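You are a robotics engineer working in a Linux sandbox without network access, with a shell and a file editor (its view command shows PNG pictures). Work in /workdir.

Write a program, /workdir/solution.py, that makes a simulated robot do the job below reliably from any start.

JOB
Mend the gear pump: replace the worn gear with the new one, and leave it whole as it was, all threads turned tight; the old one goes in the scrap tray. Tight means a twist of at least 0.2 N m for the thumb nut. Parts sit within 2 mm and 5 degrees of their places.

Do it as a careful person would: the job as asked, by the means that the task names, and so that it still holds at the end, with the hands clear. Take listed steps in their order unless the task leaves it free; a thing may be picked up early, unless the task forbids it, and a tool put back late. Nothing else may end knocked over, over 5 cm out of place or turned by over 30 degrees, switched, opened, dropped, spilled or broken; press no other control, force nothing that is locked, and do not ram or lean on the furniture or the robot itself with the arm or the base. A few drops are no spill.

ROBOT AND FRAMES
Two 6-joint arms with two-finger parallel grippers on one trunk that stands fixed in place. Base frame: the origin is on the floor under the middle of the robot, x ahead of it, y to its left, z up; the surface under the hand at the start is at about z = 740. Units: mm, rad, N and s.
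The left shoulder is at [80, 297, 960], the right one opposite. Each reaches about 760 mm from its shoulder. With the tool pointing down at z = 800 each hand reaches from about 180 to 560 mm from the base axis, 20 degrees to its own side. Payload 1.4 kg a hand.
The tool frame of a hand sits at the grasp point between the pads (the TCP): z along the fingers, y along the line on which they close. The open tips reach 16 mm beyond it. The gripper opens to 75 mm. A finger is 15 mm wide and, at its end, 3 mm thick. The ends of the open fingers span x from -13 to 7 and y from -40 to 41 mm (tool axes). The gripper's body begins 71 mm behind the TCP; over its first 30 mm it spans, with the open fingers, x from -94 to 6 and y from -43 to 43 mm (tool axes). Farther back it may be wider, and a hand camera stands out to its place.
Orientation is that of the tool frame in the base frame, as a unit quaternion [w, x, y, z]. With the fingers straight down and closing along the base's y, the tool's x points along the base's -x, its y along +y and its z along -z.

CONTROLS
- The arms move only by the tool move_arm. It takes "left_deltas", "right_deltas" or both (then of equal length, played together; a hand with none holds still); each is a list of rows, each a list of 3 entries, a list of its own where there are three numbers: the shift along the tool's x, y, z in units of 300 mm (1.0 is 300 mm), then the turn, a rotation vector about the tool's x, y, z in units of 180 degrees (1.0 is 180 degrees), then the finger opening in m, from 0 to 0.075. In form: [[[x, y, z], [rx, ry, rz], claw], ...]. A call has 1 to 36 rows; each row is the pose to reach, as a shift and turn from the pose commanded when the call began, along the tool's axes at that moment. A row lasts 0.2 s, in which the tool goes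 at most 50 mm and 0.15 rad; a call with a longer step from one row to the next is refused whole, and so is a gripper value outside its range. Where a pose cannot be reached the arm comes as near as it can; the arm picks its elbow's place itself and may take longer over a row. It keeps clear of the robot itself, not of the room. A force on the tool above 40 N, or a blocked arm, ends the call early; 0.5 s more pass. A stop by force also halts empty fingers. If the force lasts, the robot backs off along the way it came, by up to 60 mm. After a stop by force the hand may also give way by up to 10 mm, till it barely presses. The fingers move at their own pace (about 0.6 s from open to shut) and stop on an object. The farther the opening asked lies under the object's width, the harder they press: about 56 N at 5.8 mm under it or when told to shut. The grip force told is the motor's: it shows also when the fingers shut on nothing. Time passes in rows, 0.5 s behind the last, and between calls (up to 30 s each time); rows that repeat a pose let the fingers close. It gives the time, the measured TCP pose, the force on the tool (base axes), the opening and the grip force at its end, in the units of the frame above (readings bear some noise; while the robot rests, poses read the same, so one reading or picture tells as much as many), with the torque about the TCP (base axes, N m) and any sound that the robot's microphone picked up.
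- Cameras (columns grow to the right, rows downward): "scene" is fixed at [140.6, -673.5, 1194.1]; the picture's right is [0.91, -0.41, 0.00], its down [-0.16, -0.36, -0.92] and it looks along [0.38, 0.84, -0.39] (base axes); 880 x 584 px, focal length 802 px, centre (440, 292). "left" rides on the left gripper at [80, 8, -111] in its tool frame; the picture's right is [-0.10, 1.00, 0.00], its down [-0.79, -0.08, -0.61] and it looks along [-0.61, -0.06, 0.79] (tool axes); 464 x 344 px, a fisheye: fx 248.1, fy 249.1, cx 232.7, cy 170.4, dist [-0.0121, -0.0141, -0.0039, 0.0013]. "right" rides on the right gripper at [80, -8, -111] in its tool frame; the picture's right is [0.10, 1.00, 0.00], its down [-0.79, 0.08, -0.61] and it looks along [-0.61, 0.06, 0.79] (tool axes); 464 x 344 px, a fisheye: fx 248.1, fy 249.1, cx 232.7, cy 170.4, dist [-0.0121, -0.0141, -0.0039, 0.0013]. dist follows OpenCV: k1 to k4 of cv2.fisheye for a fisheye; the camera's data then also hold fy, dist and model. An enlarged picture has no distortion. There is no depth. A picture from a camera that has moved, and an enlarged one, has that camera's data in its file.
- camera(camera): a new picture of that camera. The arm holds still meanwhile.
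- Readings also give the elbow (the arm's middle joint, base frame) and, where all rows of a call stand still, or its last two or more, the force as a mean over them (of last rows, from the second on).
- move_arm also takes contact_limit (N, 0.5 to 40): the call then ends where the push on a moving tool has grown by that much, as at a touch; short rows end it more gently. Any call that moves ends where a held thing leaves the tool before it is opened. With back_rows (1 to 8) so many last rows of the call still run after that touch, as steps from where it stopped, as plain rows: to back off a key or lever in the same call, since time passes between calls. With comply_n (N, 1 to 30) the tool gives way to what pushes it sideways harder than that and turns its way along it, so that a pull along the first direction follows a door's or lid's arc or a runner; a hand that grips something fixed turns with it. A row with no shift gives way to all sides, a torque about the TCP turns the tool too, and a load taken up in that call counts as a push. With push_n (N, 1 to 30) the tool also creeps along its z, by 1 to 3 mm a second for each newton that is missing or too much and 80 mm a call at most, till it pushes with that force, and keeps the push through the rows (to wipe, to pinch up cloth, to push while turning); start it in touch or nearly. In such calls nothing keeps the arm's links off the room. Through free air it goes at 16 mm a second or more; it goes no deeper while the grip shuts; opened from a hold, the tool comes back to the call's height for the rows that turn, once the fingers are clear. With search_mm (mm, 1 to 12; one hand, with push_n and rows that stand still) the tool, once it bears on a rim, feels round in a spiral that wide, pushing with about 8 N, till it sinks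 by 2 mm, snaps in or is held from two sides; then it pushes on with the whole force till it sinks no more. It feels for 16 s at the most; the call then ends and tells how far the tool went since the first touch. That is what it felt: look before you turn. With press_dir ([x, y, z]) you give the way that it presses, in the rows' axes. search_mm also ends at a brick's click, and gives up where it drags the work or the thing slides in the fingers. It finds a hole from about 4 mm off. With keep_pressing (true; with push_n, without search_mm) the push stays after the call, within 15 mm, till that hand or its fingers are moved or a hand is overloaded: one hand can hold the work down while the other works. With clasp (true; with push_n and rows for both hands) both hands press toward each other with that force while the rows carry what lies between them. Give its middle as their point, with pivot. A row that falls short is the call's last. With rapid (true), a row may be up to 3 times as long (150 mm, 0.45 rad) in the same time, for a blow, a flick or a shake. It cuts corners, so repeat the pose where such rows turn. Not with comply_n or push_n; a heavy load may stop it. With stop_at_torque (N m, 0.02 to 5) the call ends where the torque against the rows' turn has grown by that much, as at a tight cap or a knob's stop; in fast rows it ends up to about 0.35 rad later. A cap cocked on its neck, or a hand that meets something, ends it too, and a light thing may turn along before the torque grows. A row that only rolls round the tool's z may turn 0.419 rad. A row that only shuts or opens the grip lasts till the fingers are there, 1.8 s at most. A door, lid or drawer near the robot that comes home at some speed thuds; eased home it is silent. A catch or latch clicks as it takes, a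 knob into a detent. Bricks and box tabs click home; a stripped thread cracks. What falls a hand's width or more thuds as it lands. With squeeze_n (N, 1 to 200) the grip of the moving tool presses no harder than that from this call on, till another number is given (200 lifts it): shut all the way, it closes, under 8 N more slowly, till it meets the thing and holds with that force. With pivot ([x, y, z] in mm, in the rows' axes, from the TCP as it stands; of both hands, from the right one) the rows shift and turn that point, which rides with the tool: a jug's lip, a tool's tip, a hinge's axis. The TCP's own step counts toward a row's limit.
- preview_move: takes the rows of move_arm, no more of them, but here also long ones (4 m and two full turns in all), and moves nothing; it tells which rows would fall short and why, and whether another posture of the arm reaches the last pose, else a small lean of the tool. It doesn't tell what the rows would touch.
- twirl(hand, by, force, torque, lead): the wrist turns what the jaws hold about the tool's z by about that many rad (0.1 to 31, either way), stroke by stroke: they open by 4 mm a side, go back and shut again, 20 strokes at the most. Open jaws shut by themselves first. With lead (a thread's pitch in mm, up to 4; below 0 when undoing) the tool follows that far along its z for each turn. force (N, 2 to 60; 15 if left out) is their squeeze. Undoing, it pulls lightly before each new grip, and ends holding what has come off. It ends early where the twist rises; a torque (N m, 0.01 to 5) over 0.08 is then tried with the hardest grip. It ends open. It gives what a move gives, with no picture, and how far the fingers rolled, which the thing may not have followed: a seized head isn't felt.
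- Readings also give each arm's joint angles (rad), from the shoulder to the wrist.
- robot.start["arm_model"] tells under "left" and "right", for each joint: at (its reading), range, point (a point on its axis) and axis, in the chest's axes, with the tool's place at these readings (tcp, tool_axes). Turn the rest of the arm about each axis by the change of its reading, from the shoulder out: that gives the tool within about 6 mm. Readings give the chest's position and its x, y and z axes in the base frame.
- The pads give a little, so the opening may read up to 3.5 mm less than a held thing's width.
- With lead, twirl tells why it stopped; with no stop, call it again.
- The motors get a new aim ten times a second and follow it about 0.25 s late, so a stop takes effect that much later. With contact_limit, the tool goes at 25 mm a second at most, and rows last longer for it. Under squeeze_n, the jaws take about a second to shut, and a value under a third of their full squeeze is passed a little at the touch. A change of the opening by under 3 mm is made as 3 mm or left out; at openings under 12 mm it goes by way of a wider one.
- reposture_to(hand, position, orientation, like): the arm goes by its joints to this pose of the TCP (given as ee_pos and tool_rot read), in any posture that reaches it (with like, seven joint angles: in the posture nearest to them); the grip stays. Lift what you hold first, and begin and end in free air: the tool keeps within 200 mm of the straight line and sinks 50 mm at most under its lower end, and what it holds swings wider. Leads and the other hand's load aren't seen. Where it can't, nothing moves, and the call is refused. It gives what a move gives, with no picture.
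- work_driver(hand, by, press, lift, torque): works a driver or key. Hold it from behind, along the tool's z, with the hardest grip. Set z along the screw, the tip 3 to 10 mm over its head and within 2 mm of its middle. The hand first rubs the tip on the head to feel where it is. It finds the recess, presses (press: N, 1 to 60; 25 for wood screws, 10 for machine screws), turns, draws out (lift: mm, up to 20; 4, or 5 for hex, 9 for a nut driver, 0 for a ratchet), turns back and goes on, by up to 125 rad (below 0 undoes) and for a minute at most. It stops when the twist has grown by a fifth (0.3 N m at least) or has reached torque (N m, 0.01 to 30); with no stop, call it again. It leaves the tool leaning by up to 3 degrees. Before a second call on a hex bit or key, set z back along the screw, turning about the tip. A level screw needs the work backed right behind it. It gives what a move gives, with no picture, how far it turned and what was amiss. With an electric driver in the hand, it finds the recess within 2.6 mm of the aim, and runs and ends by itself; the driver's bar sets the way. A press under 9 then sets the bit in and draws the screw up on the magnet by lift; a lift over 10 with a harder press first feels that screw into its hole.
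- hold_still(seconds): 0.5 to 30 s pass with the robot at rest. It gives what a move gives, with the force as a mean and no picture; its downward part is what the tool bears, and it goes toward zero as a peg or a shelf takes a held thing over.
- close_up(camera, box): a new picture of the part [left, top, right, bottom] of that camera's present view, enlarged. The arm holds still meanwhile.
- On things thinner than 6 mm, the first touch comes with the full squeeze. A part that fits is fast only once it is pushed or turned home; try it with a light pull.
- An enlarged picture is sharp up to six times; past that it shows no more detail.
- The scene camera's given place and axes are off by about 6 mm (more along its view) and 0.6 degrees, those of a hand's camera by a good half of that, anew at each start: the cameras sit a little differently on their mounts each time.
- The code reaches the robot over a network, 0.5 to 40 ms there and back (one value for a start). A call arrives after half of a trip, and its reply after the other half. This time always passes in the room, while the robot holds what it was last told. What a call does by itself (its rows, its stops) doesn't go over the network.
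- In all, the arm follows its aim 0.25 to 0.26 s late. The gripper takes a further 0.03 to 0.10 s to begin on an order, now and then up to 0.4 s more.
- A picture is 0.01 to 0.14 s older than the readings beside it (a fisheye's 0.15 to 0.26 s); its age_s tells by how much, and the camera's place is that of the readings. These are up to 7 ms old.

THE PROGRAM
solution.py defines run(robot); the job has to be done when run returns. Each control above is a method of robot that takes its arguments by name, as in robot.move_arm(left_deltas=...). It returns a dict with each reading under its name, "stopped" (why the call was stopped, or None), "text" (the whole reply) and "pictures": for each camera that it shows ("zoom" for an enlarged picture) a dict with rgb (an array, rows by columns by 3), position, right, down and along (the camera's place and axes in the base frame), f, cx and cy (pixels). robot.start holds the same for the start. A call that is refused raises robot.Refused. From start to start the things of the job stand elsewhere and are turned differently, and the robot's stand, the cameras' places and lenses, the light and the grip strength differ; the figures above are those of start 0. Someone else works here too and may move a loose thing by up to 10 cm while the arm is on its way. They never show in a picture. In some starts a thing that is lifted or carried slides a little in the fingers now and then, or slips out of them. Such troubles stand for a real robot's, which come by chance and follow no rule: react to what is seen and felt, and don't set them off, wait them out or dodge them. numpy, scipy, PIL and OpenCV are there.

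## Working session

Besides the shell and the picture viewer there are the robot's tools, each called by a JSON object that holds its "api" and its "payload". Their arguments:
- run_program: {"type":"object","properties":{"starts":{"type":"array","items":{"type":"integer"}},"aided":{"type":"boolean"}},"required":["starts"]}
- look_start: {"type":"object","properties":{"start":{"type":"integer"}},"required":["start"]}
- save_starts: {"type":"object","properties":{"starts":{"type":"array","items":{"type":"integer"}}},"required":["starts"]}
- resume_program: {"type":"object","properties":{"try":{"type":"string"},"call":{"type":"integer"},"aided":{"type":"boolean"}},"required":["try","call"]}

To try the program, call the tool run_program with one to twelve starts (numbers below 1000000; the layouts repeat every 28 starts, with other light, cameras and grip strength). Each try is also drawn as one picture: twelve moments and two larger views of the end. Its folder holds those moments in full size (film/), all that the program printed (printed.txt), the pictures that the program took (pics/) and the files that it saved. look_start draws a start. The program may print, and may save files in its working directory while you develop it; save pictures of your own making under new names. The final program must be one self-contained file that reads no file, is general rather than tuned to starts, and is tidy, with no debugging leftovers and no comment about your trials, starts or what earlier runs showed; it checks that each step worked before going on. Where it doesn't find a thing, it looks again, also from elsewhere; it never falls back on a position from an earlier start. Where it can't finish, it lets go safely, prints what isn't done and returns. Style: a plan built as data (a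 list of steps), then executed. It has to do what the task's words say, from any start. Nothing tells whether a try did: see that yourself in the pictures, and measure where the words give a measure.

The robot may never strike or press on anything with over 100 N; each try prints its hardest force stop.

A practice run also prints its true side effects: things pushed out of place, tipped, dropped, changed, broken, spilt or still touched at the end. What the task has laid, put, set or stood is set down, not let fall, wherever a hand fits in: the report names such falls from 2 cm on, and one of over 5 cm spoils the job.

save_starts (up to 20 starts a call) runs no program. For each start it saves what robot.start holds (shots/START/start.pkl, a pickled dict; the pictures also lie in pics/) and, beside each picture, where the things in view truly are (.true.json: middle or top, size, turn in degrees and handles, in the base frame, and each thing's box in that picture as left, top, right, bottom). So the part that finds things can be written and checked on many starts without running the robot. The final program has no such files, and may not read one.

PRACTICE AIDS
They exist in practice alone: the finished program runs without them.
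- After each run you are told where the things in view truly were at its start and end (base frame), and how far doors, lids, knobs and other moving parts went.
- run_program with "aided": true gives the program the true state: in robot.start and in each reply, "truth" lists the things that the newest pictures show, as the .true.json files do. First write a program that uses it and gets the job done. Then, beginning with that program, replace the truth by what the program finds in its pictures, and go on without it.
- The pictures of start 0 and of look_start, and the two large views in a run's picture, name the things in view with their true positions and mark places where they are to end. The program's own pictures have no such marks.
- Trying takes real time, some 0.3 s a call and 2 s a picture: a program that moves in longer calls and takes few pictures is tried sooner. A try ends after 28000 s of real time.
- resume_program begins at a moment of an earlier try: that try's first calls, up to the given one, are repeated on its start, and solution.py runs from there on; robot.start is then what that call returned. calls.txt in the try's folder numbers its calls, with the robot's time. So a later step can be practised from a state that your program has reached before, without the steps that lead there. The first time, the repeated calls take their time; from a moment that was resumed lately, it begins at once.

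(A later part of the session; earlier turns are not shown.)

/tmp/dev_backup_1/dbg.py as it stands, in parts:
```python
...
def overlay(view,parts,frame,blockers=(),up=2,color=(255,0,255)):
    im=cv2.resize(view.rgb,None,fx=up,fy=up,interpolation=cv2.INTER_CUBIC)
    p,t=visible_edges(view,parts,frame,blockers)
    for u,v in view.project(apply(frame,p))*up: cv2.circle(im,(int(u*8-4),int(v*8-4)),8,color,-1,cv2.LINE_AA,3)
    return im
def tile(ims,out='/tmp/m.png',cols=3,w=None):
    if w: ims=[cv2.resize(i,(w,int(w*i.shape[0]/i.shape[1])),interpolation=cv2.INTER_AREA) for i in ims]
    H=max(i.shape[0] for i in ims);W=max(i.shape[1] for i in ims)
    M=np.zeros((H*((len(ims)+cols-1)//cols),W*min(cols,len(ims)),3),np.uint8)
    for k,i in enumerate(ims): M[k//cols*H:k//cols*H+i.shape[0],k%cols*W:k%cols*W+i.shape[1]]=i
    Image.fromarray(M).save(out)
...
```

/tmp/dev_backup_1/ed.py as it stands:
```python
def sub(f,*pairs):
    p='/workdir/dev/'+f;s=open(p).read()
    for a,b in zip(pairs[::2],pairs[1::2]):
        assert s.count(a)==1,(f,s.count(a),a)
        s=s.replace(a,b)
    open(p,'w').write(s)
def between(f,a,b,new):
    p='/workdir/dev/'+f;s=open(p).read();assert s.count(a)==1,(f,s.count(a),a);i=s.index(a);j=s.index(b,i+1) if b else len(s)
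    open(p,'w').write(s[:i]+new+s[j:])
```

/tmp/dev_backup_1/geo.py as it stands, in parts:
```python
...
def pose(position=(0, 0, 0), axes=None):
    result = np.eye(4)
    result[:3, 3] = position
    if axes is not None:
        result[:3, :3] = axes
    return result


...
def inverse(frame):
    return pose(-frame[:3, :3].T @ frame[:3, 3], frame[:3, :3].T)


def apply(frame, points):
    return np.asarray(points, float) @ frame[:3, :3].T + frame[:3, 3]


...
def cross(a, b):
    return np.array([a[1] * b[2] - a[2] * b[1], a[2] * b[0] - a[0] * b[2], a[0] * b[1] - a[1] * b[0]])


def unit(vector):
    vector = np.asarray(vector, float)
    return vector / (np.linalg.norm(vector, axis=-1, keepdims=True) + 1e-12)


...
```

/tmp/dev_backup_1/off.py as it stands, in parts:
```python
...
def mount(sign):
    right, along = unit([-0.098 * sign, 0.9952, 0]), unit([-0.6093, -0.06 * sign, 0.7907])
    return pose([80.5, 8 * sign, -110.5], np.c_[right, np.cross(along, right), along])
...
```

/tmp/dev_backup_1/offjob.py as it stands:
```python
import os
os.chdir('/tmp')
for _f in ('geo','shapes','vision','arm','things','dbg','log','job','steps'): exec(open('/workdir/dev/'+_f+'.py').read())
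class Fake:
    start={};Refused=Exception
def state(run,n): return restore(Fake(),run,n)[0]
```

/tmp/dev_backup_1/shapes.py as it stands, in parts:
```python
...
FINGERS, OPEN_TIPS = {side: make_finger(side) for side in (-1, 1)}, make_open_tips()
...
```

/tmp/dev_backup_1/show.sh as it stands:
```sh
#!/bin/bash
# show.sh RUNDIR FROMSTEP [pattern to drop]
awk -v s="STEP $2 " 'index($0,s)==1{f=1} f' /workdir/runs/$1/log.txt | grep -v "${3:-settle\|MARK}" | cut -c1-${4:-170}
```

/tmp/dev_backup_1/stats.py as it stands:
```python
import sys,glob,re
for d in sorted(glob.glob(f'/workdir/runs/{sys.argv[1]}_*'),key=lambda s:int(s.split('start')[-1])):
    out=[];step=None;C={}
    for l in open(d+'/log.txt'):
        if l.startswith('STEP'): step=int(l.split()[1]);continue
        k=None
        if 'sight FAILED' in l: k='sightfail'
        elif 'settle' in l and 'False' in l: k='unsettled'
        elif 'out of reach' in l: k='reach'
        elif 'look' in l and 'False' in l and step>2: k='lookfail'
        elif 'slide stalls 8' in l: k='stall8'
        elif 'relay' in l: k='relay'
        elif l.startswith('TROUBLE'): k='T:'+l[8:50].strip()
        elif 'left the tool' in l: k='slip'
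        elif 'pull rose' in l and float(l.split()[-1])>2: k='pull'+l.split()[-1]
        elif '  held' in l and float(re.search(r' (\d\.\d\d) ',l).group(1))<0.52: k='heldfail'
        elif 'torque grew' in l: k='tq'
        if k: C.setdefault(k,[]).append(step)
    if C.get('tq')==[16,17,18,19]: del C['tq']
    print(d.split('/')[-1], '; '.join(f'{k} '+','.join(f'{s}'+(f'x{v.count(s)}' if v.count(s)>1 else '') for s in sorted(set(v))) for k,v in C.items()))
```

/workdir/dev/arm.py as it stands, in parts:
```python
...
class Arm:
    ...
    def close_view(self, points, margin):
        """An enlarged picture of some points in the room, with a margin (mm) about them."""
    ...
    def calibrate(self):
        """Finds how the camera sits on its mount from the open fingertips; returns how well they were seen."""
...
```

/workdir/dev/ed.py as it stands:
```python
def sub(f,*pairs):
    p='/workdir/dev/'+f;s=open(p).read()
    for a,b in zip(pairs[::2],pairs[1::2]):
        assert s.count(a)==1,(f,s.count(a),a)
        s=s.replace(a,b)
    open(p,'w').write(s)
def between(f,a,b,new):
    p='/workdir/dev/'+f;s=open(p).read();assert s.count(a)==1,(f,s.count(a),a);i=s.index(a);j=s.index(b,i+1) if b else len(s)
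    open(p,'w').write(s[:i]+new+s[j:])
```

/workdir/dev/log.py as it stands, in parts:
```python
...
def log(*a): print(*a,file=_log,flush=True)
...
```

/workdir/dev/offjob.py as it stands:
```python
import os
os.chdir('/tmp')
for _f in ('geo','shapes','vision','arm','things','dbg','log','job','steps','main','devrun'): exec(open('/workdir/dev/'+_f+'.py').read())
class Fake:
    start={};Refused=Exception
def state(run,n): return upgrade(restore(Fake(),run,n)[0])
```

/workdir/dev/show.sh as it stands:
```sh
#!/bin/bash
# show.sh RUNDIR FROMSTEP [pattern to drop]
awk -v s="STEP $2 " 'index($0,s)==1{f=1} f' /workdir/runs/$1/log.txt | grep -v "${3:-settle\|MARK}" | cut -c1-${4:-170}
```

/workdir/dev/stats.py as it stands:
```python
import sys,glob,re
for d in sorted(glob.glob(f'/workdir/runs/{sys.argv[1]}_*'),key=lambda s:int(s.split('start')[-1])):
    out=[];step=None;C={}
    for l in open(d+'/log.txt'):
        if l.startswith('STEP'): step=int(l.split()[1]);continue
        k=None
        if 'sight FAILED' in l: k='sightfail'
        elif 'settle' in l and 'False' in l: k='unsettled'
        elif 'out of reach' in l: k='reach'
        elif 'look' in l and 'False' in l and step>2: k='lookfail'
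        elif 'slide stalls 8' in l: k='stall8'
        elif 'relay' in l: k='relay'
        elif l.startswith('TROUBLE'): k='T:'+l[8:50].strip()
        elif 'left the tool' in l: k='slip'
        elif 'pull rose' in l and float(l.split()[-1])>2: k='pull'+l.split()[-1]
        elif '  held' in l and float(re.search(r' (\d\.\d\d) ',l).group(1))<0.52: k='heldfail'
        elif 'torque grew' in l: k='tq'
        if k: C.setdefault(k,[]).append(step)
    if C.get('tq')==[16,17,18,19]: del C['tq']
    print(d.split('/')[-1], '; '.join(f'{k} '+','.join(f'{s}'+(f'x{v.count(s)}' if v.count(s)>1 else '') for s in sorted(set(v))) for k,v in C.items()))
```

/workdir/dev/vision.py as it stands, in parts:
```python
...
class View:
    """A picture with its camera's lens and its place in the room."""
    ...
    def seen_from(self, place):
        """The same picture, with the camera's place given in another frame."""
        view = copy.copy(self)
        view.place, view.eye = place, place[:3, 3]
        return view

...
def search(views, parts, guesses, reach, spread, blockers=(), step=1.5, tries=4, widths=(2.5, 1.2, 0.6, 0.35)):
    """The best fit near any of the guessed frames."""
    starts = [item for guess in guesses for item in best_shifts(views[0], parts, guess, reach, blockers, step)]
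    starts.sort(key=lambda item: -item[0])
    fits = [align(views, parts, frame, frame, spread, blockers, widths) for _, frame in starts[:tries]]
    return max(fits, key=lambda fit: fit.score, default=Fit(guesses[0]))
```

```bash
cd /workdir/dev; python stats.py 030; ./show.sh 030_start104 7 "MARK" 150 | head -150
```

```text
030_start100 T:the thumb nut slipped out of the fingers 4,6; relay 4,6,8x2,9x2,11x6; lookfail 4,11x10; T:the cover slipped out of the fingers 8; T:the wear plate slipped out of the fingers 9; sightfail 9x2; T:the worn gear slipped out of the fingers 11; unsettled 11x5; T:the left arm stopped in row 1 (left hand): 11x4; T:the fingers missed the worn gear 11
030_start101 T:the thumb nut slipped out of the fingers 5,7x2; relay 5,7,8x2,9; slip 7; lookfail 7; reach 7; T:the cover slipped out of the fingers 8; sightfail 8x4; T:the wear plate slipped out of the fingers 9; T:the wear plate lies where it can't be grip 9x5
030_start102 relay 3x5,4x2,8,9,11,12x2; reach 3x4,4,5,11,12x10; unsettled 3x4,4,5; T:the fingers missed the new gear 3; lookfail 3x3,4,11x3,12x28; T:the new gear has moved 3; T:the thumb nut slipped out of the fingers 4; T:the thumb nut lies where it can't be gripp 4; T:the thumb nut did not come up 4x2; T:the fingers missed the thumb nut 5; T:the worn gear slipped out of the fingers 11; T:the worn gear was not seen where it had be 12; T:the fingers missed the worn gear 12; T:the worn gear lies where it can't be gripp 12; T:neither arm can bring the worn gear to its 12x3
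030_start103 slip 4,12; T:the thumb nut slipped out of the fingers 4,5,7; relay 4x4,5,8,9x2,11,12x8; T:the thumb nut did not come up 4x4; lookfail 4x4,7,11,12x19; T:the wear plate slipped out of the fingers 9; T:the worn gear slipped out of the fingers 11,12; reach 11,12x22; unsettled 12x3; T:something lies where the worn gear was to 12; T:the worn gear was not seen where it had be 12x2; sightfail 12x8; T:the left arm stopped in row 5 (left hand): 12
030_start104 unsettled 5,6,9; slip 5,6; T:the thumb nut slipped out of the fingers 5,6,7; reach 5x2; lookfail 5x8,6x12; relay 6,7,8,9x6; T:the fingers missed the wear plate 9x6
030_start105 relay 3; reach 3,4x2,5x19; T:the thumb nut slipped out of the fingers 4; lookfail 4x2; unsettled 5x4; T:the fingers missed the thumb nut 5x6
030_start106 relay 3x3,6,8x6; unsettled 5,6x4,7; T:the thumb nut slipped out of the fingers 5,6,7; lookfail 5,6,7; reach 5x2,6x8,7x5; T:the thumb nut did not come up 6; sightfail 8x12; T:the cover was not seen where it had been 8x6
030_start107 relay 3,5,6,7,8,9,11x2; unsettled 3,11; T:the thumb nut slipped out of the fingers 4,5,6,7; lookfail 4,11x9; reach 4; slip 6,7; T:the worn gear slipped out of the fingers 11; T:the left arm stopped in row 1 (left hand): 11; T:neither arm can bring the worn gear to its 12x6
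STEP 7 take off thumb nut 4 call 330 t 683.8
sweep [  15.   -112.77  107.23]
  sight 0.59 862 corr [-6.3 -7.2  1.1 -0.   0.3  0.1]
    settle 1 True [ 0.3 -0.3  0.5 -0.  -0.  -0.1] trim [ 0.7  1.7 -0.6  0.2 -0.1  0.1]
    settle 1 True [-0.8  0.1  0.4  0.   0.  -0. ] trim [-0.7  1.4 -2.3  0.2  0.1 -0. ]
  closed on thumb nut w 24.8 F [ 0.1 -0.6  0.4] [-0.03 -0.08  0.02]
  stroke z 58.6 rose 0.8 [ 2.1 -9.5 -0.4 -2.  -0.9 -0.9] [-1.7 -1.8 -0.1] [0.   0.27 0.01]
    settle 0 True [1.2 1.4 0.8 0.  0.  0.1] trim [-0.7  1.4 -2.3  0.2  0.1 -0. ]
  closed on thumb nut w 24.8 F [-1.  -0.8 -0.1] [-0.11 -0.16  0.03]
  stroke z 59.2 rose 0.6 [ 1.3 -8.  -1.1 -1.6 -0.8 -0.8] [-2.7 -1.5  0.1] [ 0.07 -0.05 -0.03]
    settle 0 True [ 0.4  0.4  0.1  0.  -0.  -0.2] trim [-0.7  1.4 -2.3  0.2  0.1 -0. ]
  closed on thumb nut w 24.6 F [0.9 0.3 0. ] [-0.05 -0.08  0.04]
  stroke z 59.8 rose 0.5 [ 1.6 -8.8 -0.1 -1.7 -0.9 -1. ] [-2.7 -2.1 -0.4] [-0.04  0.03 -0.02]
    settle 0 True [ 1.   0.3  1.  -0.   0.2 -0.3] trim [-0.7  1.4 -2.3  0.2  0.1 -0. ]
  closed on thumb nut w 24.1 F [-2.2  0.2  0.5] [-0.1  -0.24 -0.01]
  stroke z 60.4 rose 0.8 [ 2.1 -8.3 -0.7 -1.5 -0.7 -1. ] [ 1.3 -2.9 -0.1] [ 0.04 -0.2  -0.06]
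    settle 0 True [ 1.8  0.4  0.4 -0.2  0.1 -0.2] trim [-0.7  1.4 -2.3  0.2  0.1 -0. ]
  closed on thumb nut w 24.6 F [-1.8 -0.5 -0.4] [-0.01 -0.01  0.03]
  stroke z 61.0 rose 0.2 [ 1.5 -8.2 -0.6 -1.8 -0.8 -0.8] [-1.3 -1.6  0.1] [ 0.07 -0.04 -0.03]
    settle 0 True [ 1.9 -0.2  0.9 -0.1 -0.1 -0.2] trim [-0.7  1.4 -2.3  0.2  0.1 -0. ]
  closed on thumb nut w 24.8 F [-0.2 -0.6 -0.1] [-0.02 -0.04  0.02]
  stroke z 61.7 rose 1.5 [ 1.5 -7.9 -0.4 -1.6 -1.  -0.9] [-3.4 -2.1 -4.6] [-0.05 -0.13 -0.05]
    settle 0 True [ 1.5  0.7  0.2  0.   0.1 -0.2] trim [-0.7  1.4 -2.3  0.2  0.1 -0. ]
  closed on thumb nut w 24.8 F [-0.2 -0.6 -0.6] [ 0.02 -0.09  0.04]
  stroke z 62.3 rose 1.3 [ 1.7 -7.9  0.7 -1.6 -1.  -0.9] [-3.4 -2.1 -3.5] [-0.05 -0.04 -0.06]
    settle 0 True [ 1.8 -0.5  0.7 -0.1  0.2 -0.2] trim [-0.7  1.4 -2.3  0.2  0.1 -0. ]
  closed on thumb nut w 24.1 F [-2.4  0.  -0.1] [-0.06 -0.18 -0.03]
  stroke z 62.9 rose 1.6 [ 2.  -9.3  0.2 -1.9 -1.  -0.7] [-7.2 -1.4 -4.5] [-0.02 -0.18 -0.03]
    settle 0 True [ 0.1 -0.4  0.7  0.1  0.2  0.1] trim [-0.7  1.4 -2.3  0.2  0.1 -0. ]
  closed on thumb nut w 24.6 F [ 2.7 -0.3  1.1] [0.04 0.02 0.03]
  stroke z 63.5 rose 1.6 [ 1.5 -8.8 -0.  -1.6 -1.  -0.9] [-2.  -1.  -3.2] [-0.04 -0.05 -0.04]
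    settle 0 True [ 1.  -0.4 -0.  -0.1  0.1 -0.1] trim [-0.7  1.4 -2.3  0.2  0.1 -0. ]
  closed on thumb nut w 24.8 F [ 3.3 -0.3  1. ] [ 0.02 -0.02  0.01]
  stroke z 64.1 rose 5.6 [ 1.9 -7.7  4.7 -1.5 -1.3 -0.9] [-2.  -2.  -1.7] [-0.02 -0.02 -0.02]
    settle 1 True [ 1.   0.2  2.   0.2 -0.4  0.2] trim [ 0.2  2.1  1.4  0.4 -0.3  0.2]
   SLIP thumb nut at [459.82 300.89 827.44] since 174.8 from [464.61 281.68 804.09] call 381
TROUBLE the thumb nut slipped out of the fingers
  sight 0.61 876 corr [ 5.  10.5 -1.4  0.5 -0.4  0.5]
  sight 0.59 881 corr [-2.  -8.6  0.5 -0.5 -0.2 -0.7]
  sight 0.61 900 corr [-2.3 12.1 -1.1  0.4  1.1  0.5]
  sight 0.56 893 corr [ 4.8 -4.8 -1.5  0.  -0.8 -0.4]
  fallen thumb nut 0.67 438 at [456.63 313.4  762.71] tilt 2
  relay thumb nut by left to [372. 284. 740.] 0 cost 1.04 [-75.  10.] (19.5, 25, 8, False, 20) goal pitch 11.0
  sight 0.62 722 corr [-0.9 -7.1  0.4 -0.4 -0.2 -0.2]
  look thumb nut True 0.83 132/132 at [456.02 314.09 746.94] tilt 1 yaw 5
    settle 1 True [ 0.8 -1.4 -0.8 -0.2  0.  -0.3] trim [-0.2  1.  -2.5  0.2  0.1  0.3]
  sight 0.62 699 corr [ 0.1 -0.4 -0.7  0.2 -0.1  0. ]
  look thumb nut True 0.84 139/139 at [456.04 313.77 746.74] tilt 1 yaw 6
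    settle 0 True [ 0.3 -0.6 -0.2 -0.4  0.  -0.3] trim [-0.2  1.  -2.5  0.2  0.1  0.3]
    settle 1 True [-0.6 -0.1  0.3  0.1  0.2 -0. ] trim [-0.   0.5 -3.6 -0.1  0.2  0.1]
  closed on thumb nut w 24.1 F [-0.4 -0.4  2. ] [ 0.04 -0.05  0.01]
  lifted [-2.5 -0.3 10.1  0.   0.6 -0.1] [-0.2 -0.1 -1.7]
    settle 1 True [ 0.7 -0.4  1.4  0.1 -0.2  0. ] trim [ 1.9  0.6  1.6 -0.1 -0.4  0.1]
  held thumb nut 0.76 122 moved [ 0.5 -2.3  0.6  0.6 -0.1 -0.6] tilt 0.8 w 24.1
    settle 1 True [-0.2 -0.7 -0.9  0.2  0.1 -0.1] trim [ 0.9  0.4 -1.2  0.2  0.1  0.1]
  down [ 0.7  0.9 -0.4  0.1 -0.1  0. ] [-2.8  0.5  1.1]
  look thumb nut True 0.81 131/130 at [373.59 285.55 739.52] tilt 1 yaw 82
STEP 8 take off the cover call 431 t 902.9
  relay cover by left to [396. 552. 740.] 0 cost 1.63 [-89.61  10.  ] (18.5, 26, 8.5, False, 20) goal pitch 10.0
  sight 0.68 793 corr [-1.9  0.1  0.1 -0.   0.5  0.3]
    settle 0 True [-2.2 -0.8 -2.6 -0.   0.3 -0.3] trim [ 0.9  0.4 -1.2  0.2  0.1  0.1]
  sight 0.66 802 corr [-0.1  0.   0.1  0.1  0.   0.1]
    settle 0 True [-1.3 -0.9 -1.3 -0.1  0.5 -0.2] trim [ 0.9  0.4 -1.2  0.2  0.1  0.1]
    settle 1 True [-0.4 -0.8  0.3 -0.2  0.1 -0.2] trim [ 0.1 -0.2 -3.   0.1  0.4 -0.1]
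  closed on cover w 25.6 F [-1.8  1.7  0.2] [-0.13 -0.23  0.04]
  lifted [ 0.5  0.2  9.2  0.1  0.6 -0.1] [-0.9  0.  -5. ]
    settle 1 True [-0.2 -0.4  1.3 -0.  -0.2  0. ] trim [ 1.  -0.7  2.2 -0.  -0.3 -0.1]
  held cover 0.70 262 moved [-0.7 -2.1  1.2  0.7 -1.  -0.6] tilt 1.7 w 25.6
    settle 1 True [ 0.2  1.6 -0.2  0.1  0.3  0.1] trim [ 0.6  1.1 -1.2 -0.  -0.1  0.1]
  down [ 0.3 -0.6 -0.5 -0.3 -0.1 -0.1] [-2.9 -2.6 -0.6]
  look cover True 0.72 366/382 at [398.18 551.31 737.82] tilt 2 yaw 120
STEP 9 take off the wear plate call 459 t 937.3
  relay wear plate by left to [360.  16. 740.] 0 cost 1.58 [-89.55  10.  ] (5.5, 56, 3.5, False, 20) goal pitch 10.0
  sight 0.68 715 corr [ 0.   0.1  0.1  0.1 -0.  -0. ]
    settle 0 True [-1.5 -1.2 -3.8  0.2  0.7 -0.4] trim [ 0.6  1.1 -1.2 -0.  -0.1  0.1]
  sight 0.67 708 corr [ 0.1 -0.2  0.1  0.  -0.  -0. ]
    settle 0 True [-1.7 -1.4 -3.8  0.1  0.7 -0.3] trim [ 0.6  1.1 -1.2 -0.  -0.1  0.1]
    settle 1 True [-0.1 -0.8 -0.3  0.   0.2  0.1] trim [-0.3  0.8 -3.7  0.1  0.3 -0.1]
  closed on wear plate w 10.5 F [0.7 0.6 0.5] [ 0.    0.07 -0.03]
TROUBLE the fingers missed the wear plate
  relay wear plate by left to [360.  16. 740.] 0 cost 1.58 [-89.55  10.  ] (5.5, 56, 3.5, False, 20) goal pitch 10.0
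  sight 0.67 705 corr [ 0.1 -0.3 -0.1  0.1 -0.  -0.1]
    settle 0 True [-0.9 -0.5 -1.4 -0.1  0.2  0. ] trim [-0.3  0.8 -3.7  0.1  0.3 -0.1]
  sight 0.66 707 corr [-0.  -0.  -0.1 -0.1  0.   0.1]
    settle 0 True [-0.6 -0.3 -0.2 -0.1 -0.1 -0. ] trim [-0.3  0.8 -3.7  0.1  0.3 -0.1]
    settle 1 True [ 0.2 -0.7  0.2 -0.1  0.1 -0. ] trim [-0.6 -0.6 -4.   0.1  0.4 -0.3]
  closed on wear plate w 10.3 F [ 1.5 -0.5 -0.4] [-0.04 -0.05 -0.09]
TROUBLE the fingers missed the wear plate
  relay wear plate by left to [360.  16. 740.] 0 cost 1.58 [-89.5  10. ] (5.5, 56, 3.5, False, 20) goal pitch 10.0
  sight 0.69 703 corr [-0.1  0.2 -0.3 -0.   0.   0. ]
    settle 0 True [ 0.4  1.  -1.7 -0.2  0.1  0.2] trim [-0.6 -0.6 -4.   0.1  0.4 -0.3]
  sight 0.68 701 corr [ 0.2  0.2  0.3 -0.  -0.1  0.1]
    settle 0 True [ 1.4  0.  -0.6 -0.2 -0.2  0. ] trim [-0.6 -0.6 -4.   0.1  0.4 -0.3]
    settle 0 True [ 0.   0.3  0.2 -0.2  0.2  0. ] trim [-0.6 -0.6 -4.   0.1  0.4 -0.3]
  closed on wear plate w 0.0 F [-2.   0.   0.2] [-0.04  0.    0.  ]
TROUBLE the fingers missed the wear plate
  relay wear plate by left to [360.  16. 740.] 0 cost 1.58 [-89.55  10.  ] (5.5, 56, 3.5, False, 20) goal pitch 10.0
  sight 0.68 692 corr [-0.3 -1.7  0.1 -0.1 -0.  -0.2]
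    settle 0 True [ 1.1  1.9  0.2 -0.1 -0.1  0.6] trim [-0.6 -0.6 -4.   0.1  0.4 -0.3]
  sight 0.67 698 corr [ 0.  -0.5  0.1  0.  -0.  -0.1]
    settle 0 True [ 0.3  1.8 -1.2 -0.1  0.1  0.7] trim [-0.6 -0.6 -4.   0.1  0.4 -0.3]
    settle 4 True [ 0.3  0.6  0.3 -0.  -0.1  0.1] trim [ 1.2  1.8  0.8 -0.2 -0.2  0.1]
  closed on wear plate w 10.5 F [ 1.4  0.  -0.2] [ 0.01  0.04 -0.01]
TROUBLE the fingers missed the wear plate
  relay wear plate by left to [360.  16. 740.] 0 cost 1.58 [-89.5  10. ] (5.5, 56, 3.5, False, 20) goal pitch 10.0
  sight 0.68 712 corr [-0.   0.4 -0.4 -0.   0.  -0.1]
    settle 1 True [ 0.4 -1.7 -0.   0.1  0.  -0.3] trim [ 0.1  1.  -3.6 -0.   0.3  0.2]
  sight 0.66 696 corr [ 0.2  0.9  0.4 -0.  -0.   0.2]
    settle 0 True [-0.7 -0.7 -1.   0.2  0.3 -0.4] trim [ 0.1  1.  -3.6 -0.   0.3  0.2]
    settle 5 False [ 1.   0.5  1.1 -0.1 -0.3  0.1] trim [ 0.6 -0.7  0.8  0.2  0.1 -0.1]
  closed on wear plate w 10.1 F [6.2 0.4 0.7] [-0.03  0.08 -0.02]
TROUBLE the fingers missed the wear plate
  relay wear plate by left to [360.  16. 740.] 0 cost 1.57 [-89.5  10. ] (5.5, 56, 3.5, False, 20) goal pitch 10.0
  sight 0.66 710 corr [-0.1  0.4 -0.4  0.   0.1  0.1]
    settle 1 True [ 1.2  0.8 -0.  -0.2  0.2  0.1] trim [-0.6 -0.2 -2.9  0.1  0.4 -0.1]
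  sight 0.65 698 corr [ 0.3  0.2  0.3 -0.  -0.   0. ]
    settle 0 True [ 1.3  0.1  0.7 -0.2 -0.3 -0. ] trim [-0.6 -0.2 -2.9  0.1  0.4 -0.1]
    settle 0 True [ 0.5 -0.2 -0.8 -0.2  0.1 -0. ] trim [-0.6 -0.2 -2.9  0.1  0.4 -0.1]
  closed on wear plate w 10.1 F [-1.4  0.9  0.4] [ 0.04 -0.02  0.  ]
TROUBLE the fingers missed the wear plate
```

```bash
cd /workdir/runs/030_start104; ls; ls o | awk -F_ '$1>=431' | grep jpg | head -30; cat printed.txt | tail -12; cat /workdir/dev/mont.py
```

```text
calls.txt
film
film.png
log.txt
map.png
o
pics
printed.txt
solution.py
state0.pkl
state104.pkl
state199.pkl
state25.pkl
state330.pkl
state41.pkl
state431.pkl
state459.pkl
state6.pkl
0431_thumbnut.jpg
0434_sight.jpg
0437_sight.jpg
0449_held.jpg
0459_cover.jpg
0462_sight.jpg
0465_sight.jpg
0474_sight.jpg
0477_sight.jpg
0486_sight.jpg
0489_sight.jpg
0497_sight.jpg
0500_sight.jpg
0512_sight.jpg
0516_sight.jpg
0529_sight.jpg
0533_sight.jpg
While trying to take off thumb nut 2: the thumb nut slipped out of the fingers.
While trying to take off thumb nut 3: the thumb nut slipped out of the fingers.
While trying to take off thumb nut 4: the thumb nut slipped out of the fingers.
While trying to take off the wear plate: the fingers missed the wear plate.
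While trying to take off the wear plate: the fingers missed the wear plate.
While trying to take off the wear plate: the fingers missed the wear plate.
While trying to take off the wear plate: the fingers missed the wear plate.
While trying to take off the wear plate: the fingers missed the wear plate.
While trying to take off the wear plate: the fingers missed the wear plate.
FAILED at 9
import sys
from PIL import Image, ImageDraw
def mont(files,out,cols=2,w=700):
    ims=[Image.open(f).convert('RGB') for f in files]
    h=int(w*max(i.size[1]/i.size[0] for i in ims))
    M=Image.new('RGB',(w*min(cols,len(ims)),h*((len(ims)+cols-1)//cols)))
    for k,(f,i) in enumerate(zip(files,ims)):
        i=i.resize((w,int(w*i.size[1]/i.size[0])),Image.LANCZOS);ImageDraw.Draw(i).text((4,4),'/'.join(f.split('/')[-3:]),fill='yellow');M.paste(i,((k%cols)*w,(k//cols)*h))
    M.save(out)
if __name__=='__main__': mont(sys.argv[3:],'/tmp/m.png',int(sys.argv[1]),int(sys.argv[2]))
```

```bash
cd /workdir/runs/030_start104; python /workdir/dev/mont.py 3 520 o/0437_sight.jpg o/0449_held.jpg o/0462_sight.jpg o/0465_sight.jpg o/0477_sight.jpg o/0533_sight.jpg
```

```text
(no output)
```

View /tmp/m.png

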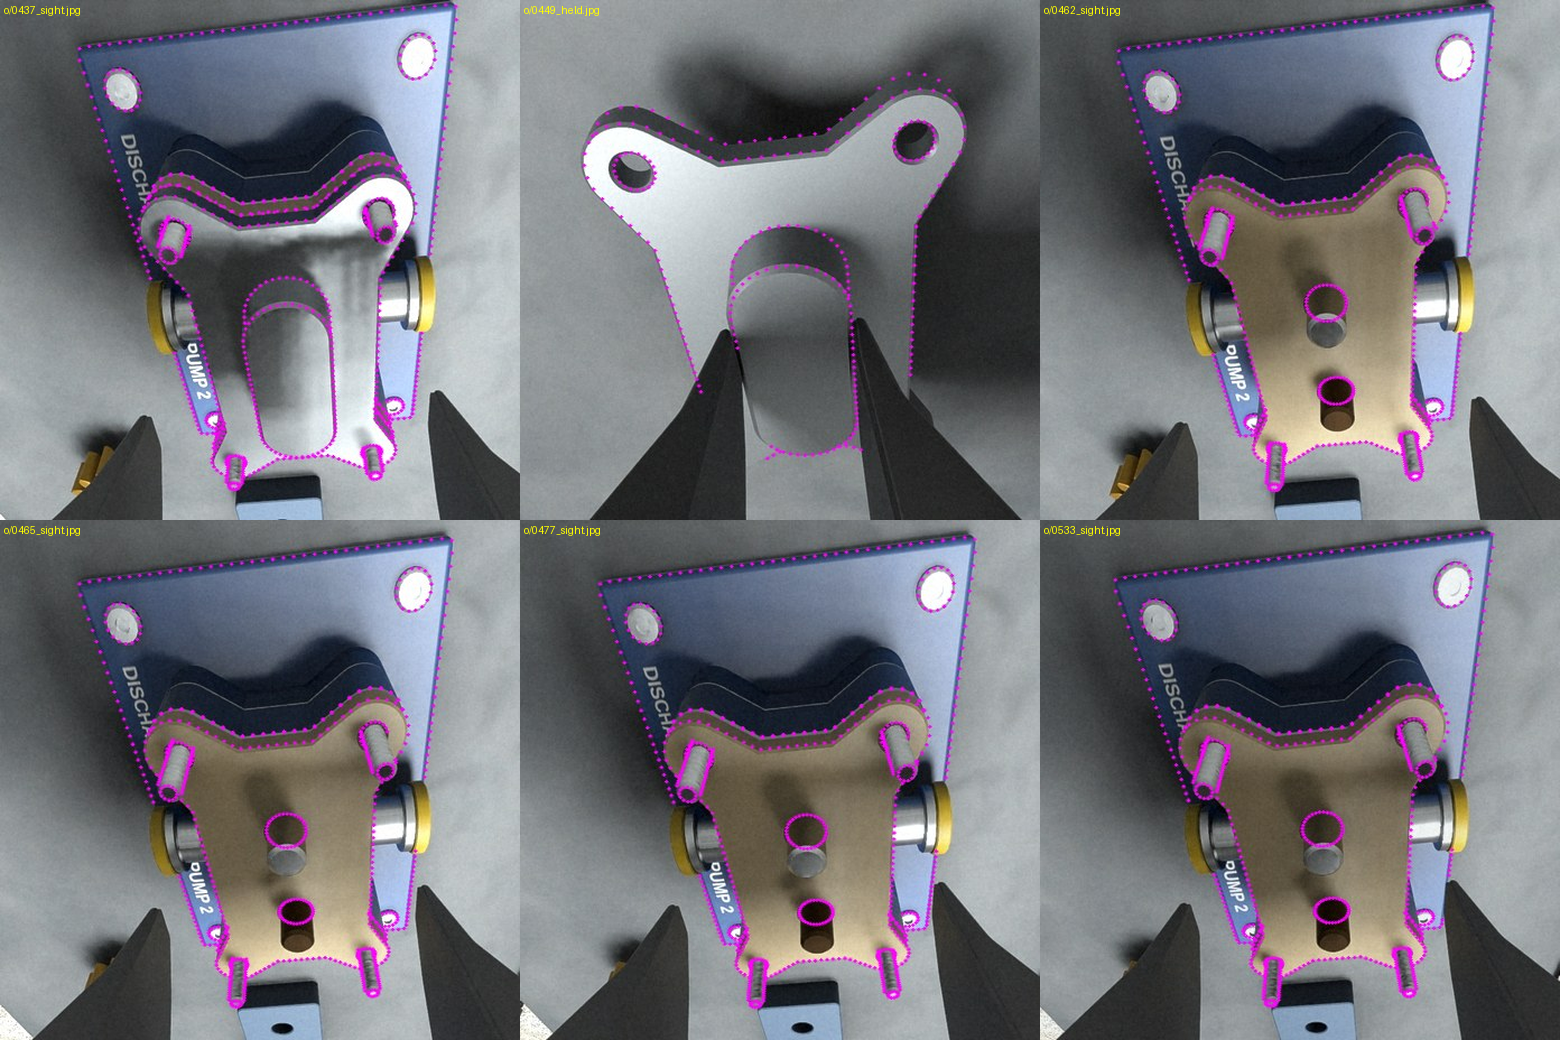

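```bash
cd /workdir/runs; grep -H calibrate 030_*/log.txt 025_*/log.txt | grep left | cut -c1-120; for d in 030_* 025_*; do echo $d $(grep "held cover" $d/log.txt | head -1 | cut -c1-70) '|' $(grep "held wear" $d/log.txt | head -1 | cut -c1-70); done; ls 030_start104/film
```

```text
030_start100/log.txt:calibrate left 0.98 [  83.84    6.6  -105.67]
030_start101/log.txt:calibrate left 0.88 [  79.69   14.19 -109.17]
030_start102/log.txt:calibrate left 0.94 [  82.35    5.63 -109.61]
030_start103/log.txt:calibrate left 0.96 [  80.1     4.22 -107.58]
030_start104/log.txt:calibrate left 0.61 [  83.32    7.23 -108.3 ]
030_start105/log.txt:calibrate left 0.95 [  81.47    6.82 -110.15]
030_start106/log.txt:calibrate left 0.93 [  81.52    8.14 -109.31]
030_start107/log.txt:calibrate left 0.94 [  78.8     4.33 -112.83]
025_start12/log.txt:calibrate left 0.92 [  81.4     7.87 -109.97]
025_start13/log.txt:calibrate left 0.86 [  78.88    6.86 -110.87]
025_start15/log.txt:calibrate left 0.89 [  79.45    6.31 -112.34]
025_start16/log.txt:calibrate left 0.95 [  83.5    10.21 -109.89]
025_start19/log.txt:calibrate left 0.95 [  78.62    5.06 -113.56]
025_start20/log.txt:calibrate left 0.89 [  78.5     8.81 -108.51]
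025_start22/log.txt:calibrate left 0.93 [  81.02    8.96 -112.8 ]
025_start25/log.txt:calibrate left 0.97 [  79.67    8.3  -112.87]
025_start27/log.txt:calibrate left 0.94 [  80.33    5.6  -108.9 ]
025_start5/log.txt:calibrate left 0.93 [  80.63    6.77 -111.09]
025_start6/log.txt:calibrate left 0.96 [  82.23    7.86 -105.56]
025_start8/log.txt:calibrate left 0.96 [  79.29    9.03 -113.94]
030_start100 held cover 0.72 244 moved [-0.2 -0.2 -0.1 -0.8 -0.1 -0.2] tilt 1.3 w | held wear plate 0.86 283 moved [-0. -0.1 0.2 0.2 0.2 -0.2] tilt
030_start101 held cover 0.68 254 moved [ 0.6 -0.2 -0.1 0.8 0.3 -0.1] tilt 1.2 w |
030_start102 held cover 0.63 248 moved [-0.6 0. 1.3 0.8 -0.6 -0.2] tilt 1.0 w | held wear plate 0.75 287 moved [0.4 0. 0.2 0.1 0.1 0.2] tilt 0.4 w
030_start103 held cover 0.70 250 moved [-0.3 0.2 1.4 -2. -0.8 -0.2] tilt 1.9 w | held wear plate 0.73 283 moved [-0.1 -0. -0.2 0.4 -0.1 0.1] tilt
030_start104 held cover 0.70 262 moved [-0.7 -2.1 1.2 0.7 -1. -0.6] tilt 1.7 w |
030_start105 |
030_start106 |
030_start107 held cover 0.72 240 moved [-1.3 0.2 1.6 0.6 -1. -0.4] tilt 1.7 w | held wear plate 0.76 285 moved [-1.1 -0. 0.5 0.1 -0.3 0.4] tilt
025_start12 |
025_start13 |
025_start15 held cover 0.73 241 moved [-0.6 -0.3 1.2 1.9 -0.8 -0.2] tilt 2.4 w | held wear plate 0.86 287 moved [-1.1 -0. 0.4 0.2 -0.2 0. ] tilt
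025_start16 held cover 0.69 247 moved [-0.3 -0. 0.6 1. -0.4 -0.3] tilt 1.4 w | held wear plate 0.79 282 moved [-0.4 -0.1 0.4 0.1 0.2 -0.1] tilt
025_start19 held cover 0.64 241 moved [-1. -0.1 1.8 1.5 -1. -0.1] tilt 2.4 w | held wear plate 0.80 286 moved [-0.6 0.1 0.8 -0.1 -0.5 0.1] tilt
025_start20 held cover 0.72 251 moved [-1.5 -0.4 1.5 1.8 -0.8 0. ] tilt 2.4 w | held wear plate 0.82 289 moved [-0.1 -0.1 0.5 0.1 -0.1 -0.1] tilt
025_start22 |
025_start25 |
025_start27 held cover 0.76 240 moved [-0.8 0.1 1.3 0.8 -0.8 -0.1] tilt 1.7 w | held wear plate 0.79 287 moved [-0.6 0. 0.4 -0.1 0.1 0.1] tilt
025_start5 |
025_start6 held cover 0.70 246 moved [-1.6 0. 1.1 0.9 -0.7 -0.2] tilt 0.8 w | held wear plate 0.81 285 moved [ 1.1 -0.1 -0.2 -0.2 0.2 -0. ] tilt
025_start8 held cover 0.73 252 moved [ 0.3 0.2 5.1 -1.8 -2. -0.1] tilt 2.5 w | held wear plate 0.87 287 moved [ 0.8 -0. -0.1 -0. 0.1 -0.2] tilt
00_0s.png
01_42s.png
02_66s.png
03_110s.png
04_162s.png
05_245s.png
06_314s.png
07_438s.png
08_609s.png
09_803s.png
10_891s.png
11_1023s.png
```

```bash
cd /workdir/runs/030_start104; ls pics | head -12; head -12 calls.txt | cut -c1-200; head -8 log.txt; ls /workdir/shots | head -50 | tr '\n' ' '
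```

```text
000_left.json
000_left.png
000_right.json
000_right.png
000_scene.json
000_scene.png
004_zoom.json
004_zoom.png
007_zoom.json
007_zoom.png
011_left.json
011_left.png
1 4.8 s move_arm
2 5.8 s hold_still
3 5.8 s close_up
4 8.1 s move_arm
5 9.1 s hold_still
6 9.1 s close_up
7 12.9 s move_arm
8 13.9 s hold_still
9 13.9 s camera
10 14.0 s close_up
11 14.4 s close_up
12 17.6 s hold_still
DROPS {7: 3, 9: 7, 12: 18}
MARK call 0 t 0 next step 0
STEP 0 get the hands ready call 0 t 0
calibrate right 0.85 [  82.57   -8.31 -113.7 ]
calibrate left 0.61 [  83.32    7.23 -108.3 ]
MARK call 6 t 9.1 next step 1
STEP 1 find the pump call 6 t 9.1
  look gear holder True 0.81 298/298 at [450.68   9.04 738.78] tilt 2 yaw 88
0 1 10 11 12 13 14 15 16 17 18 19 2 20 21 22 23 24 25 26 27 3 4 5 6 7 8 9 
```

```bash
cd /workdir/dev; cat > /tmp/c1.py <<'E'
exec(open('/workdir/dev/offjob.py').read())
import json,glob
def load(f):
    j=json.load(open(f[:-4]+'.json'));j['rgb']=np.array(Image.open(f).convert('RGB'));return j
d='/workdir/runs/030_start104/'
job=state('030_start104',6)
pic=load(d+'pics/007_zoom.png');print({k:v for k,v in pic.items() if k!='rgb'})
arm=job.left
right, along = unit([-0.098, 0.9952, 0]), unit([-0.6093, -0.06, 0.7907])
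m0=pose([80.5, 8, -110.5], np.c_[right, np.cross(along, right), along])
view=View(pic,m0)
ims=[]
fit=search([view], [(OPEN_TIPS, pose())], [pose()], 16, [6, 6, 6, 0.2, 0.2, 0.2], step=1);print(fit.score,fit.frame[:3,3]);ims.append(overlay(view,[(OPEN_TIPS,pose())],fit.frame))
fit=search([view], [(OPEN_TIPS, pose())], [pose([0,0,z]) for z in (-9,-4.5,0,4.5,9)], 16, [6, 6, 6, 0.2, 0.2, 0.2], step=1,tries=10);print(fit.score,fit.frame[:3,3]);ims.append(overlay(view,[(OPEN_TIPS,pose())],fit.frame))
tile(ims,cols=2)
E
python /tmp/c1.py
```

```text
{'position': [163.9, 386.5, 1065.2], 'right': [0.0893, 0.9956, 0.0262], 'down': [0.6051, -0.0751, 0.7926], 'along': [0.7912, -0.0549, -0.6092], 'f': 391.1, 'cx': 228.9, 'cy': 240.0, 'age_s': 0.233}
0.6060535969493142 [-2.82  0.69 -2.2 ]
0.9086519675133565 [  2.57  -1.45 -11.34]
```

View /tmp/m.png

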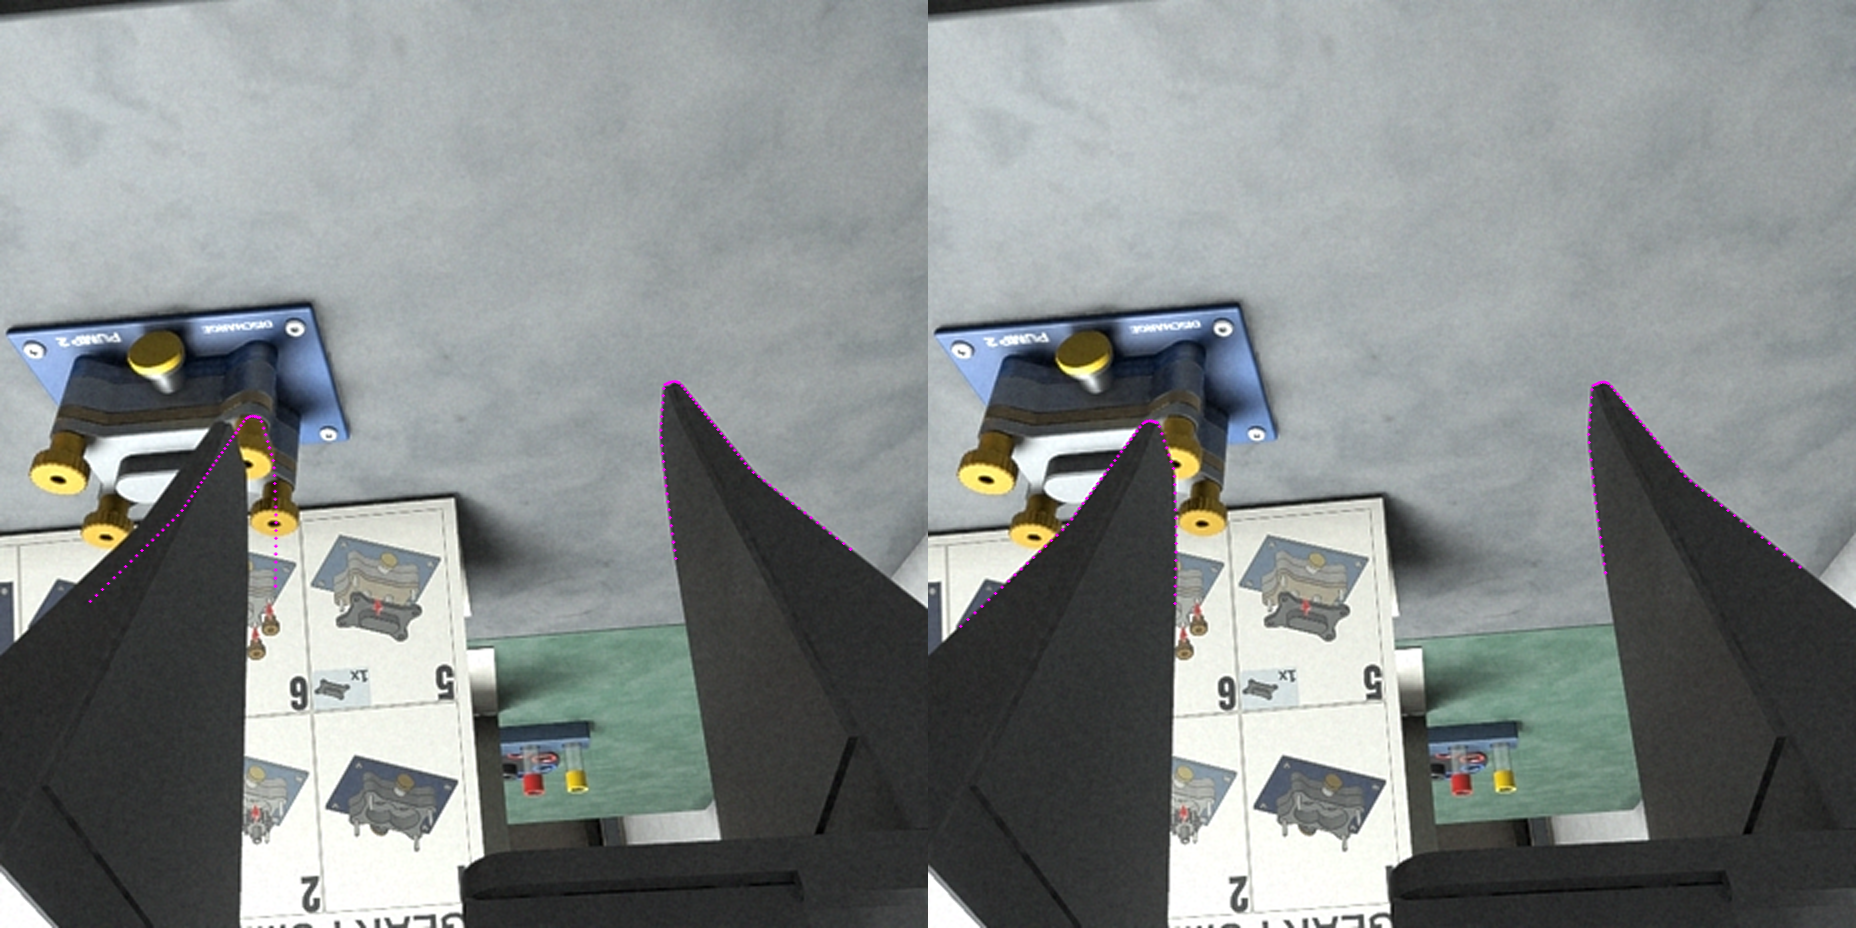

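```bash
cd /workdir/dev; python - <<'E'
from ed import *
between('arm.py','    def calibrate(self):','@@@@' if False else None,'''    def calibrate(self):
        """Finds how the camera sits on its mount from the open fingertips; tells if both were seen well."""
        view = self.close_view(apply(self.tool, OPEN_TIPS.points), 14)
        guesses = [pose([0, 0, depth]) for depth in range(-16, 17, 4)]
        fit = search([view.seen_from(self.mount)], [(OPEN_TIPS, pose())], guesses, 18, [6, 6, 6, 0.2, 0.2, 0.2], step=1, tries=14)
        if fit.score > 0.75:
            self.mount = inverse(fit.frame) @ self.mount
        log('calibrate', self.side, round(fit.score, 2), self.mount[:3, 3])  #DEV
        return fit.score > 0.75
''')
E
grep -h calibrate ../runs/02[35]_*/log.txt ../runs/030_*/log.txt | awk '{print $2,$3}' | sort -k2 -n | head -5; ./show.sh 030_start100 11 "MARK\|settle" 150 | head -70
```

```text
left 0.61
right 0.82
left 0.85
left 0.85
right 0.85
STEP 11 take out the worn gear call 510 t 1033.8
  relay worn gear by left to [304.  80. 740.] 0 cost 0.66 [-15.01  10.  ] (46, 12, 11, False, 20) goal pitch 10.0
  sight 0.55 999 corr [ 0.2  0.6  0.5 -0.   0.2  0. ]
  sight 0.55 973 corr [ 0.1  0.1  0.2 -0.   0.1  0. ]
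  closed on worn gear w 11.1 F [ 1.  -0.9  0.7] [-0.03  0.09  0.01]
  lifted [-0.1  0.3 10.8  0.1 -0.   0. ] [-1.8  0.6 -3.2]
   SLIP worn gear at [414.24 142.67 827.6 ] since 9.1 from [443.85 161.22 751.  ] call 528
TROUBLE the worn gear slipped out of the fingers
  sight 0.66 842 corr [-0.5 -1.5 -0.2 -0.1 -0.2 -0.2]
  sight 0.70 796 corr [-0.1  0.6  1.4  0.  -0.3  0.3]
  sight 0.63 863 corr [ 1.1  2.3 -1.5  0.3  0.1  0.3]
  sight 0.66 935 corr [ 2.3 -2.7 -0.8 -0.2 -0.8  0.1]
  fallen worn gear 0.31 944 at [423.77 179.06 784.12] tilt 100
  look worn gear True 0.52 271/309 at [446.53 189.04 790.4 ] tilt 100 yaw 12
  relay worn gear by left to [304. 124. 740.] 90 cost 1.91 [ 0. 15.] (21, 41, 10, False, 20) goal pitch 5.0
  sight 0.62 603 corr [-2.2  3.8  0.1  0.3  0.8 -0.2]
  look worn gear False 0.23 246/292 at [446.61 180.49 789.18] tilt 99 yaw 10
  sight 0.64 505 corr [-0.   0.4 -0.3 -0.   0.1 -0.1]
  look worn gear False 0.26 234/284 at [454.29 179.44 792.23] tilt 109 yaw 9
  closed on worn gear w 10.8 F [-3.2  4.3 19.2] [-0.35 -0.08  0.45]
   STOP left stops so far: 1, the hardest at 40 N | stopped in row 1 (left hand): the force on the tool passed its limit at 40 N (the readings are fro
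TROUBLE the left arm stopped in row 1 (left hand): the force on the tool passed its limit at 40 N (the readings are from after the stop); the commande
  sight 0.63 809 corr [ 0.3 -0.1 -0.4 -0.  -0.1  0.1]
  sight 0.71 782 corr [-0.3 -1.7  2.  -0.2  0.1  0. ]
  sight 0.61 854 corr [ 1.2  1.6 -2.2  0.2 -0.2  0.3]
  sight 0.64 900 corr [ 0.9 -3.8  1.1 -0.6 -0.1 -0.4]
  fallen worn gear 0.31 970 at [422.19 182.56 787.04] tilt 101
  look worn gear True 0.55 276/296 at [444.57 183.69 794.12] tilt 101 yaw 22
  relay worn gear by left to [304. 404. 740.] 38 cost 3.56 [ 1.49 45.  ] (21, 41, 10, False, 20) goal pitch -18.0
  sight 0.57 456 corr [-3.1  4.  -0.5  0.4  0.4  0.2]
  look worn gear False 0.18 258/285 at [447.84 170.79 789.93] tilt 96 yaw 8
  sight 0.58 524 corr [-0.4 -0.2 -0.2  0.   0.  -0.2]
  look worn gear False 0.20 241/284 at [448.8  179.76 791.42] tilt 98 yaw 15
   STOP left stops so far: 2, the hardest at 43 N | stopped in row 1 (left hand): the force on the tool passed its limit at 43 N (the readings are fro
TROUBLE the left arm stopped in row 1 (left hand): the force on the tool passed its limit at 43 N (the readings are from after the stop); the commande
  sight 0.65 834 corr [ 0.7 -1.  -0.8  0.2 -0.3  0.1]
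  sight 0.70 795 corr [-0.3  0.3  1.9 -0.1 -0.2  0.4]
  sight 0.63 860 corr [ 1.   1.8 -2.3  0.2  0.2  0.1]
  sight 0.67 931 corr [ 1.1 -3.2  1.3 -0.3 -0.2 -0.3]
  fallen worn gear 0.30 1012 at [421.97 182.52 784.67] tilt 98
  look worn gear True 0.54 282/311 at [444.88 189.48 789.91] tilt 100 yaw 5
  relay worn gear by left to [304. 124. 740.] 90 cost 1.84 [ 0.92 15.  ] (21, 41, 10, False, 20) goal pitch 7.0
  sight 0.62 554 corr [-2.1  2.1 -0.7  0.4  0.4 -0.1]
  look worn gear False 0.26 250/296 at [449.53 184.26 792.67] tilt 107 yaw 1
  sight 0.66 506 corr [-0.3  0.1 -0.7 -0.   0.  -0.1]
  look worn gear False 0.24 255/292 at [446.71 181.81 796.48] tilt 107 yaw 8
  closed on worn gear w 10.8 F [-4.3  3.9 16.6] [-0.39  0.1   0.31]
TROUBLE the fingers missed the worn gear
  sight 0.64 831 corr [ 0.4 -0.1  0.4 -0.1 -0.2  0. ]
  sight 0.70 790 corr [-0.8 -0.9  1.4 -0.1 -0.2  0.1]
  sight 0.63 860 corr [ 1.1  2.  -1.8  0.3  0.1  0.4]
  sight 0.66 921 corr [ 1.1 -3.1  1.1 -0.4 -0.1 -0.4]
  fallen worn gear 0.31 1031 at [421.58 181.18 784.04] tilt 99
  look worn gear True 0.53 288/308 at [443.77 180.09 793.02] tilt 101 yaw 15
  relay worn gear by left to [304. 404. 740.] 38 cost 3.65 [ 0.4 40. ] (21, 41, 10, False, 20) goal pitch -21.0
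  sight 0.55 483 corr [-2.2  2.6 -0.7  0.4  0.3 -0.2]
  look worn gear False 0.21 216/283 at [448.82 181.01 789.44] tilt 105 yaw 2
  sight 0.55 507 corr [-0.4 -0.4 -0.5 -0.   0.  -0.2]
  look worn gear False 0.17 213/277 at [448.36 185.52 783.95] tilt 92 yaw 19
   STOP left stops so far: 3, the hardest at 43 N | stopped in row 1 (left hand): the force on the tool passed its limit at 40 N (the readings are fro
TROUBLE the left arm stopped in row 1 (left hand): the force on the tool passed its limit at 40 N (the readings are from after the stop); the commande
  sight 0.62 793 corr [ 0.3 -0.5 -0.1  0.1 -0.2  0.1]
  sight 0.72 791 corr [-0.1  0.3  1.3 -0.  -0.3  0.4]
  sight 0.61 846 corr [ 0.9  1.7 -1.7  0.3  0.1  0.3]
  sight 0.64 874 corr [ 0.9 -2.8  1.2 -0.4 -0.1 -0.5]
  fallen worn gear 0.34 974 at [421.26 180.62 783.8 ] tilt 100
  look worn gear True 0.52 274/307 at [443.73 189.86 793.42] tilt 101 yaw 13
  relay worn gear by left to [304. 404. 740.] 38 cost 3.67 [ 0.74 40.  ] (21, 41, 10, False, 20) goal pitch -22.0
  sight 0.58 432 corr [-1.9  2.4 -0.8  0.3  0.3  0. ]
  look worn gear False 0.20 213/278 at [446.24 183.67 790.7 ] tilt 106 yaw 2
```

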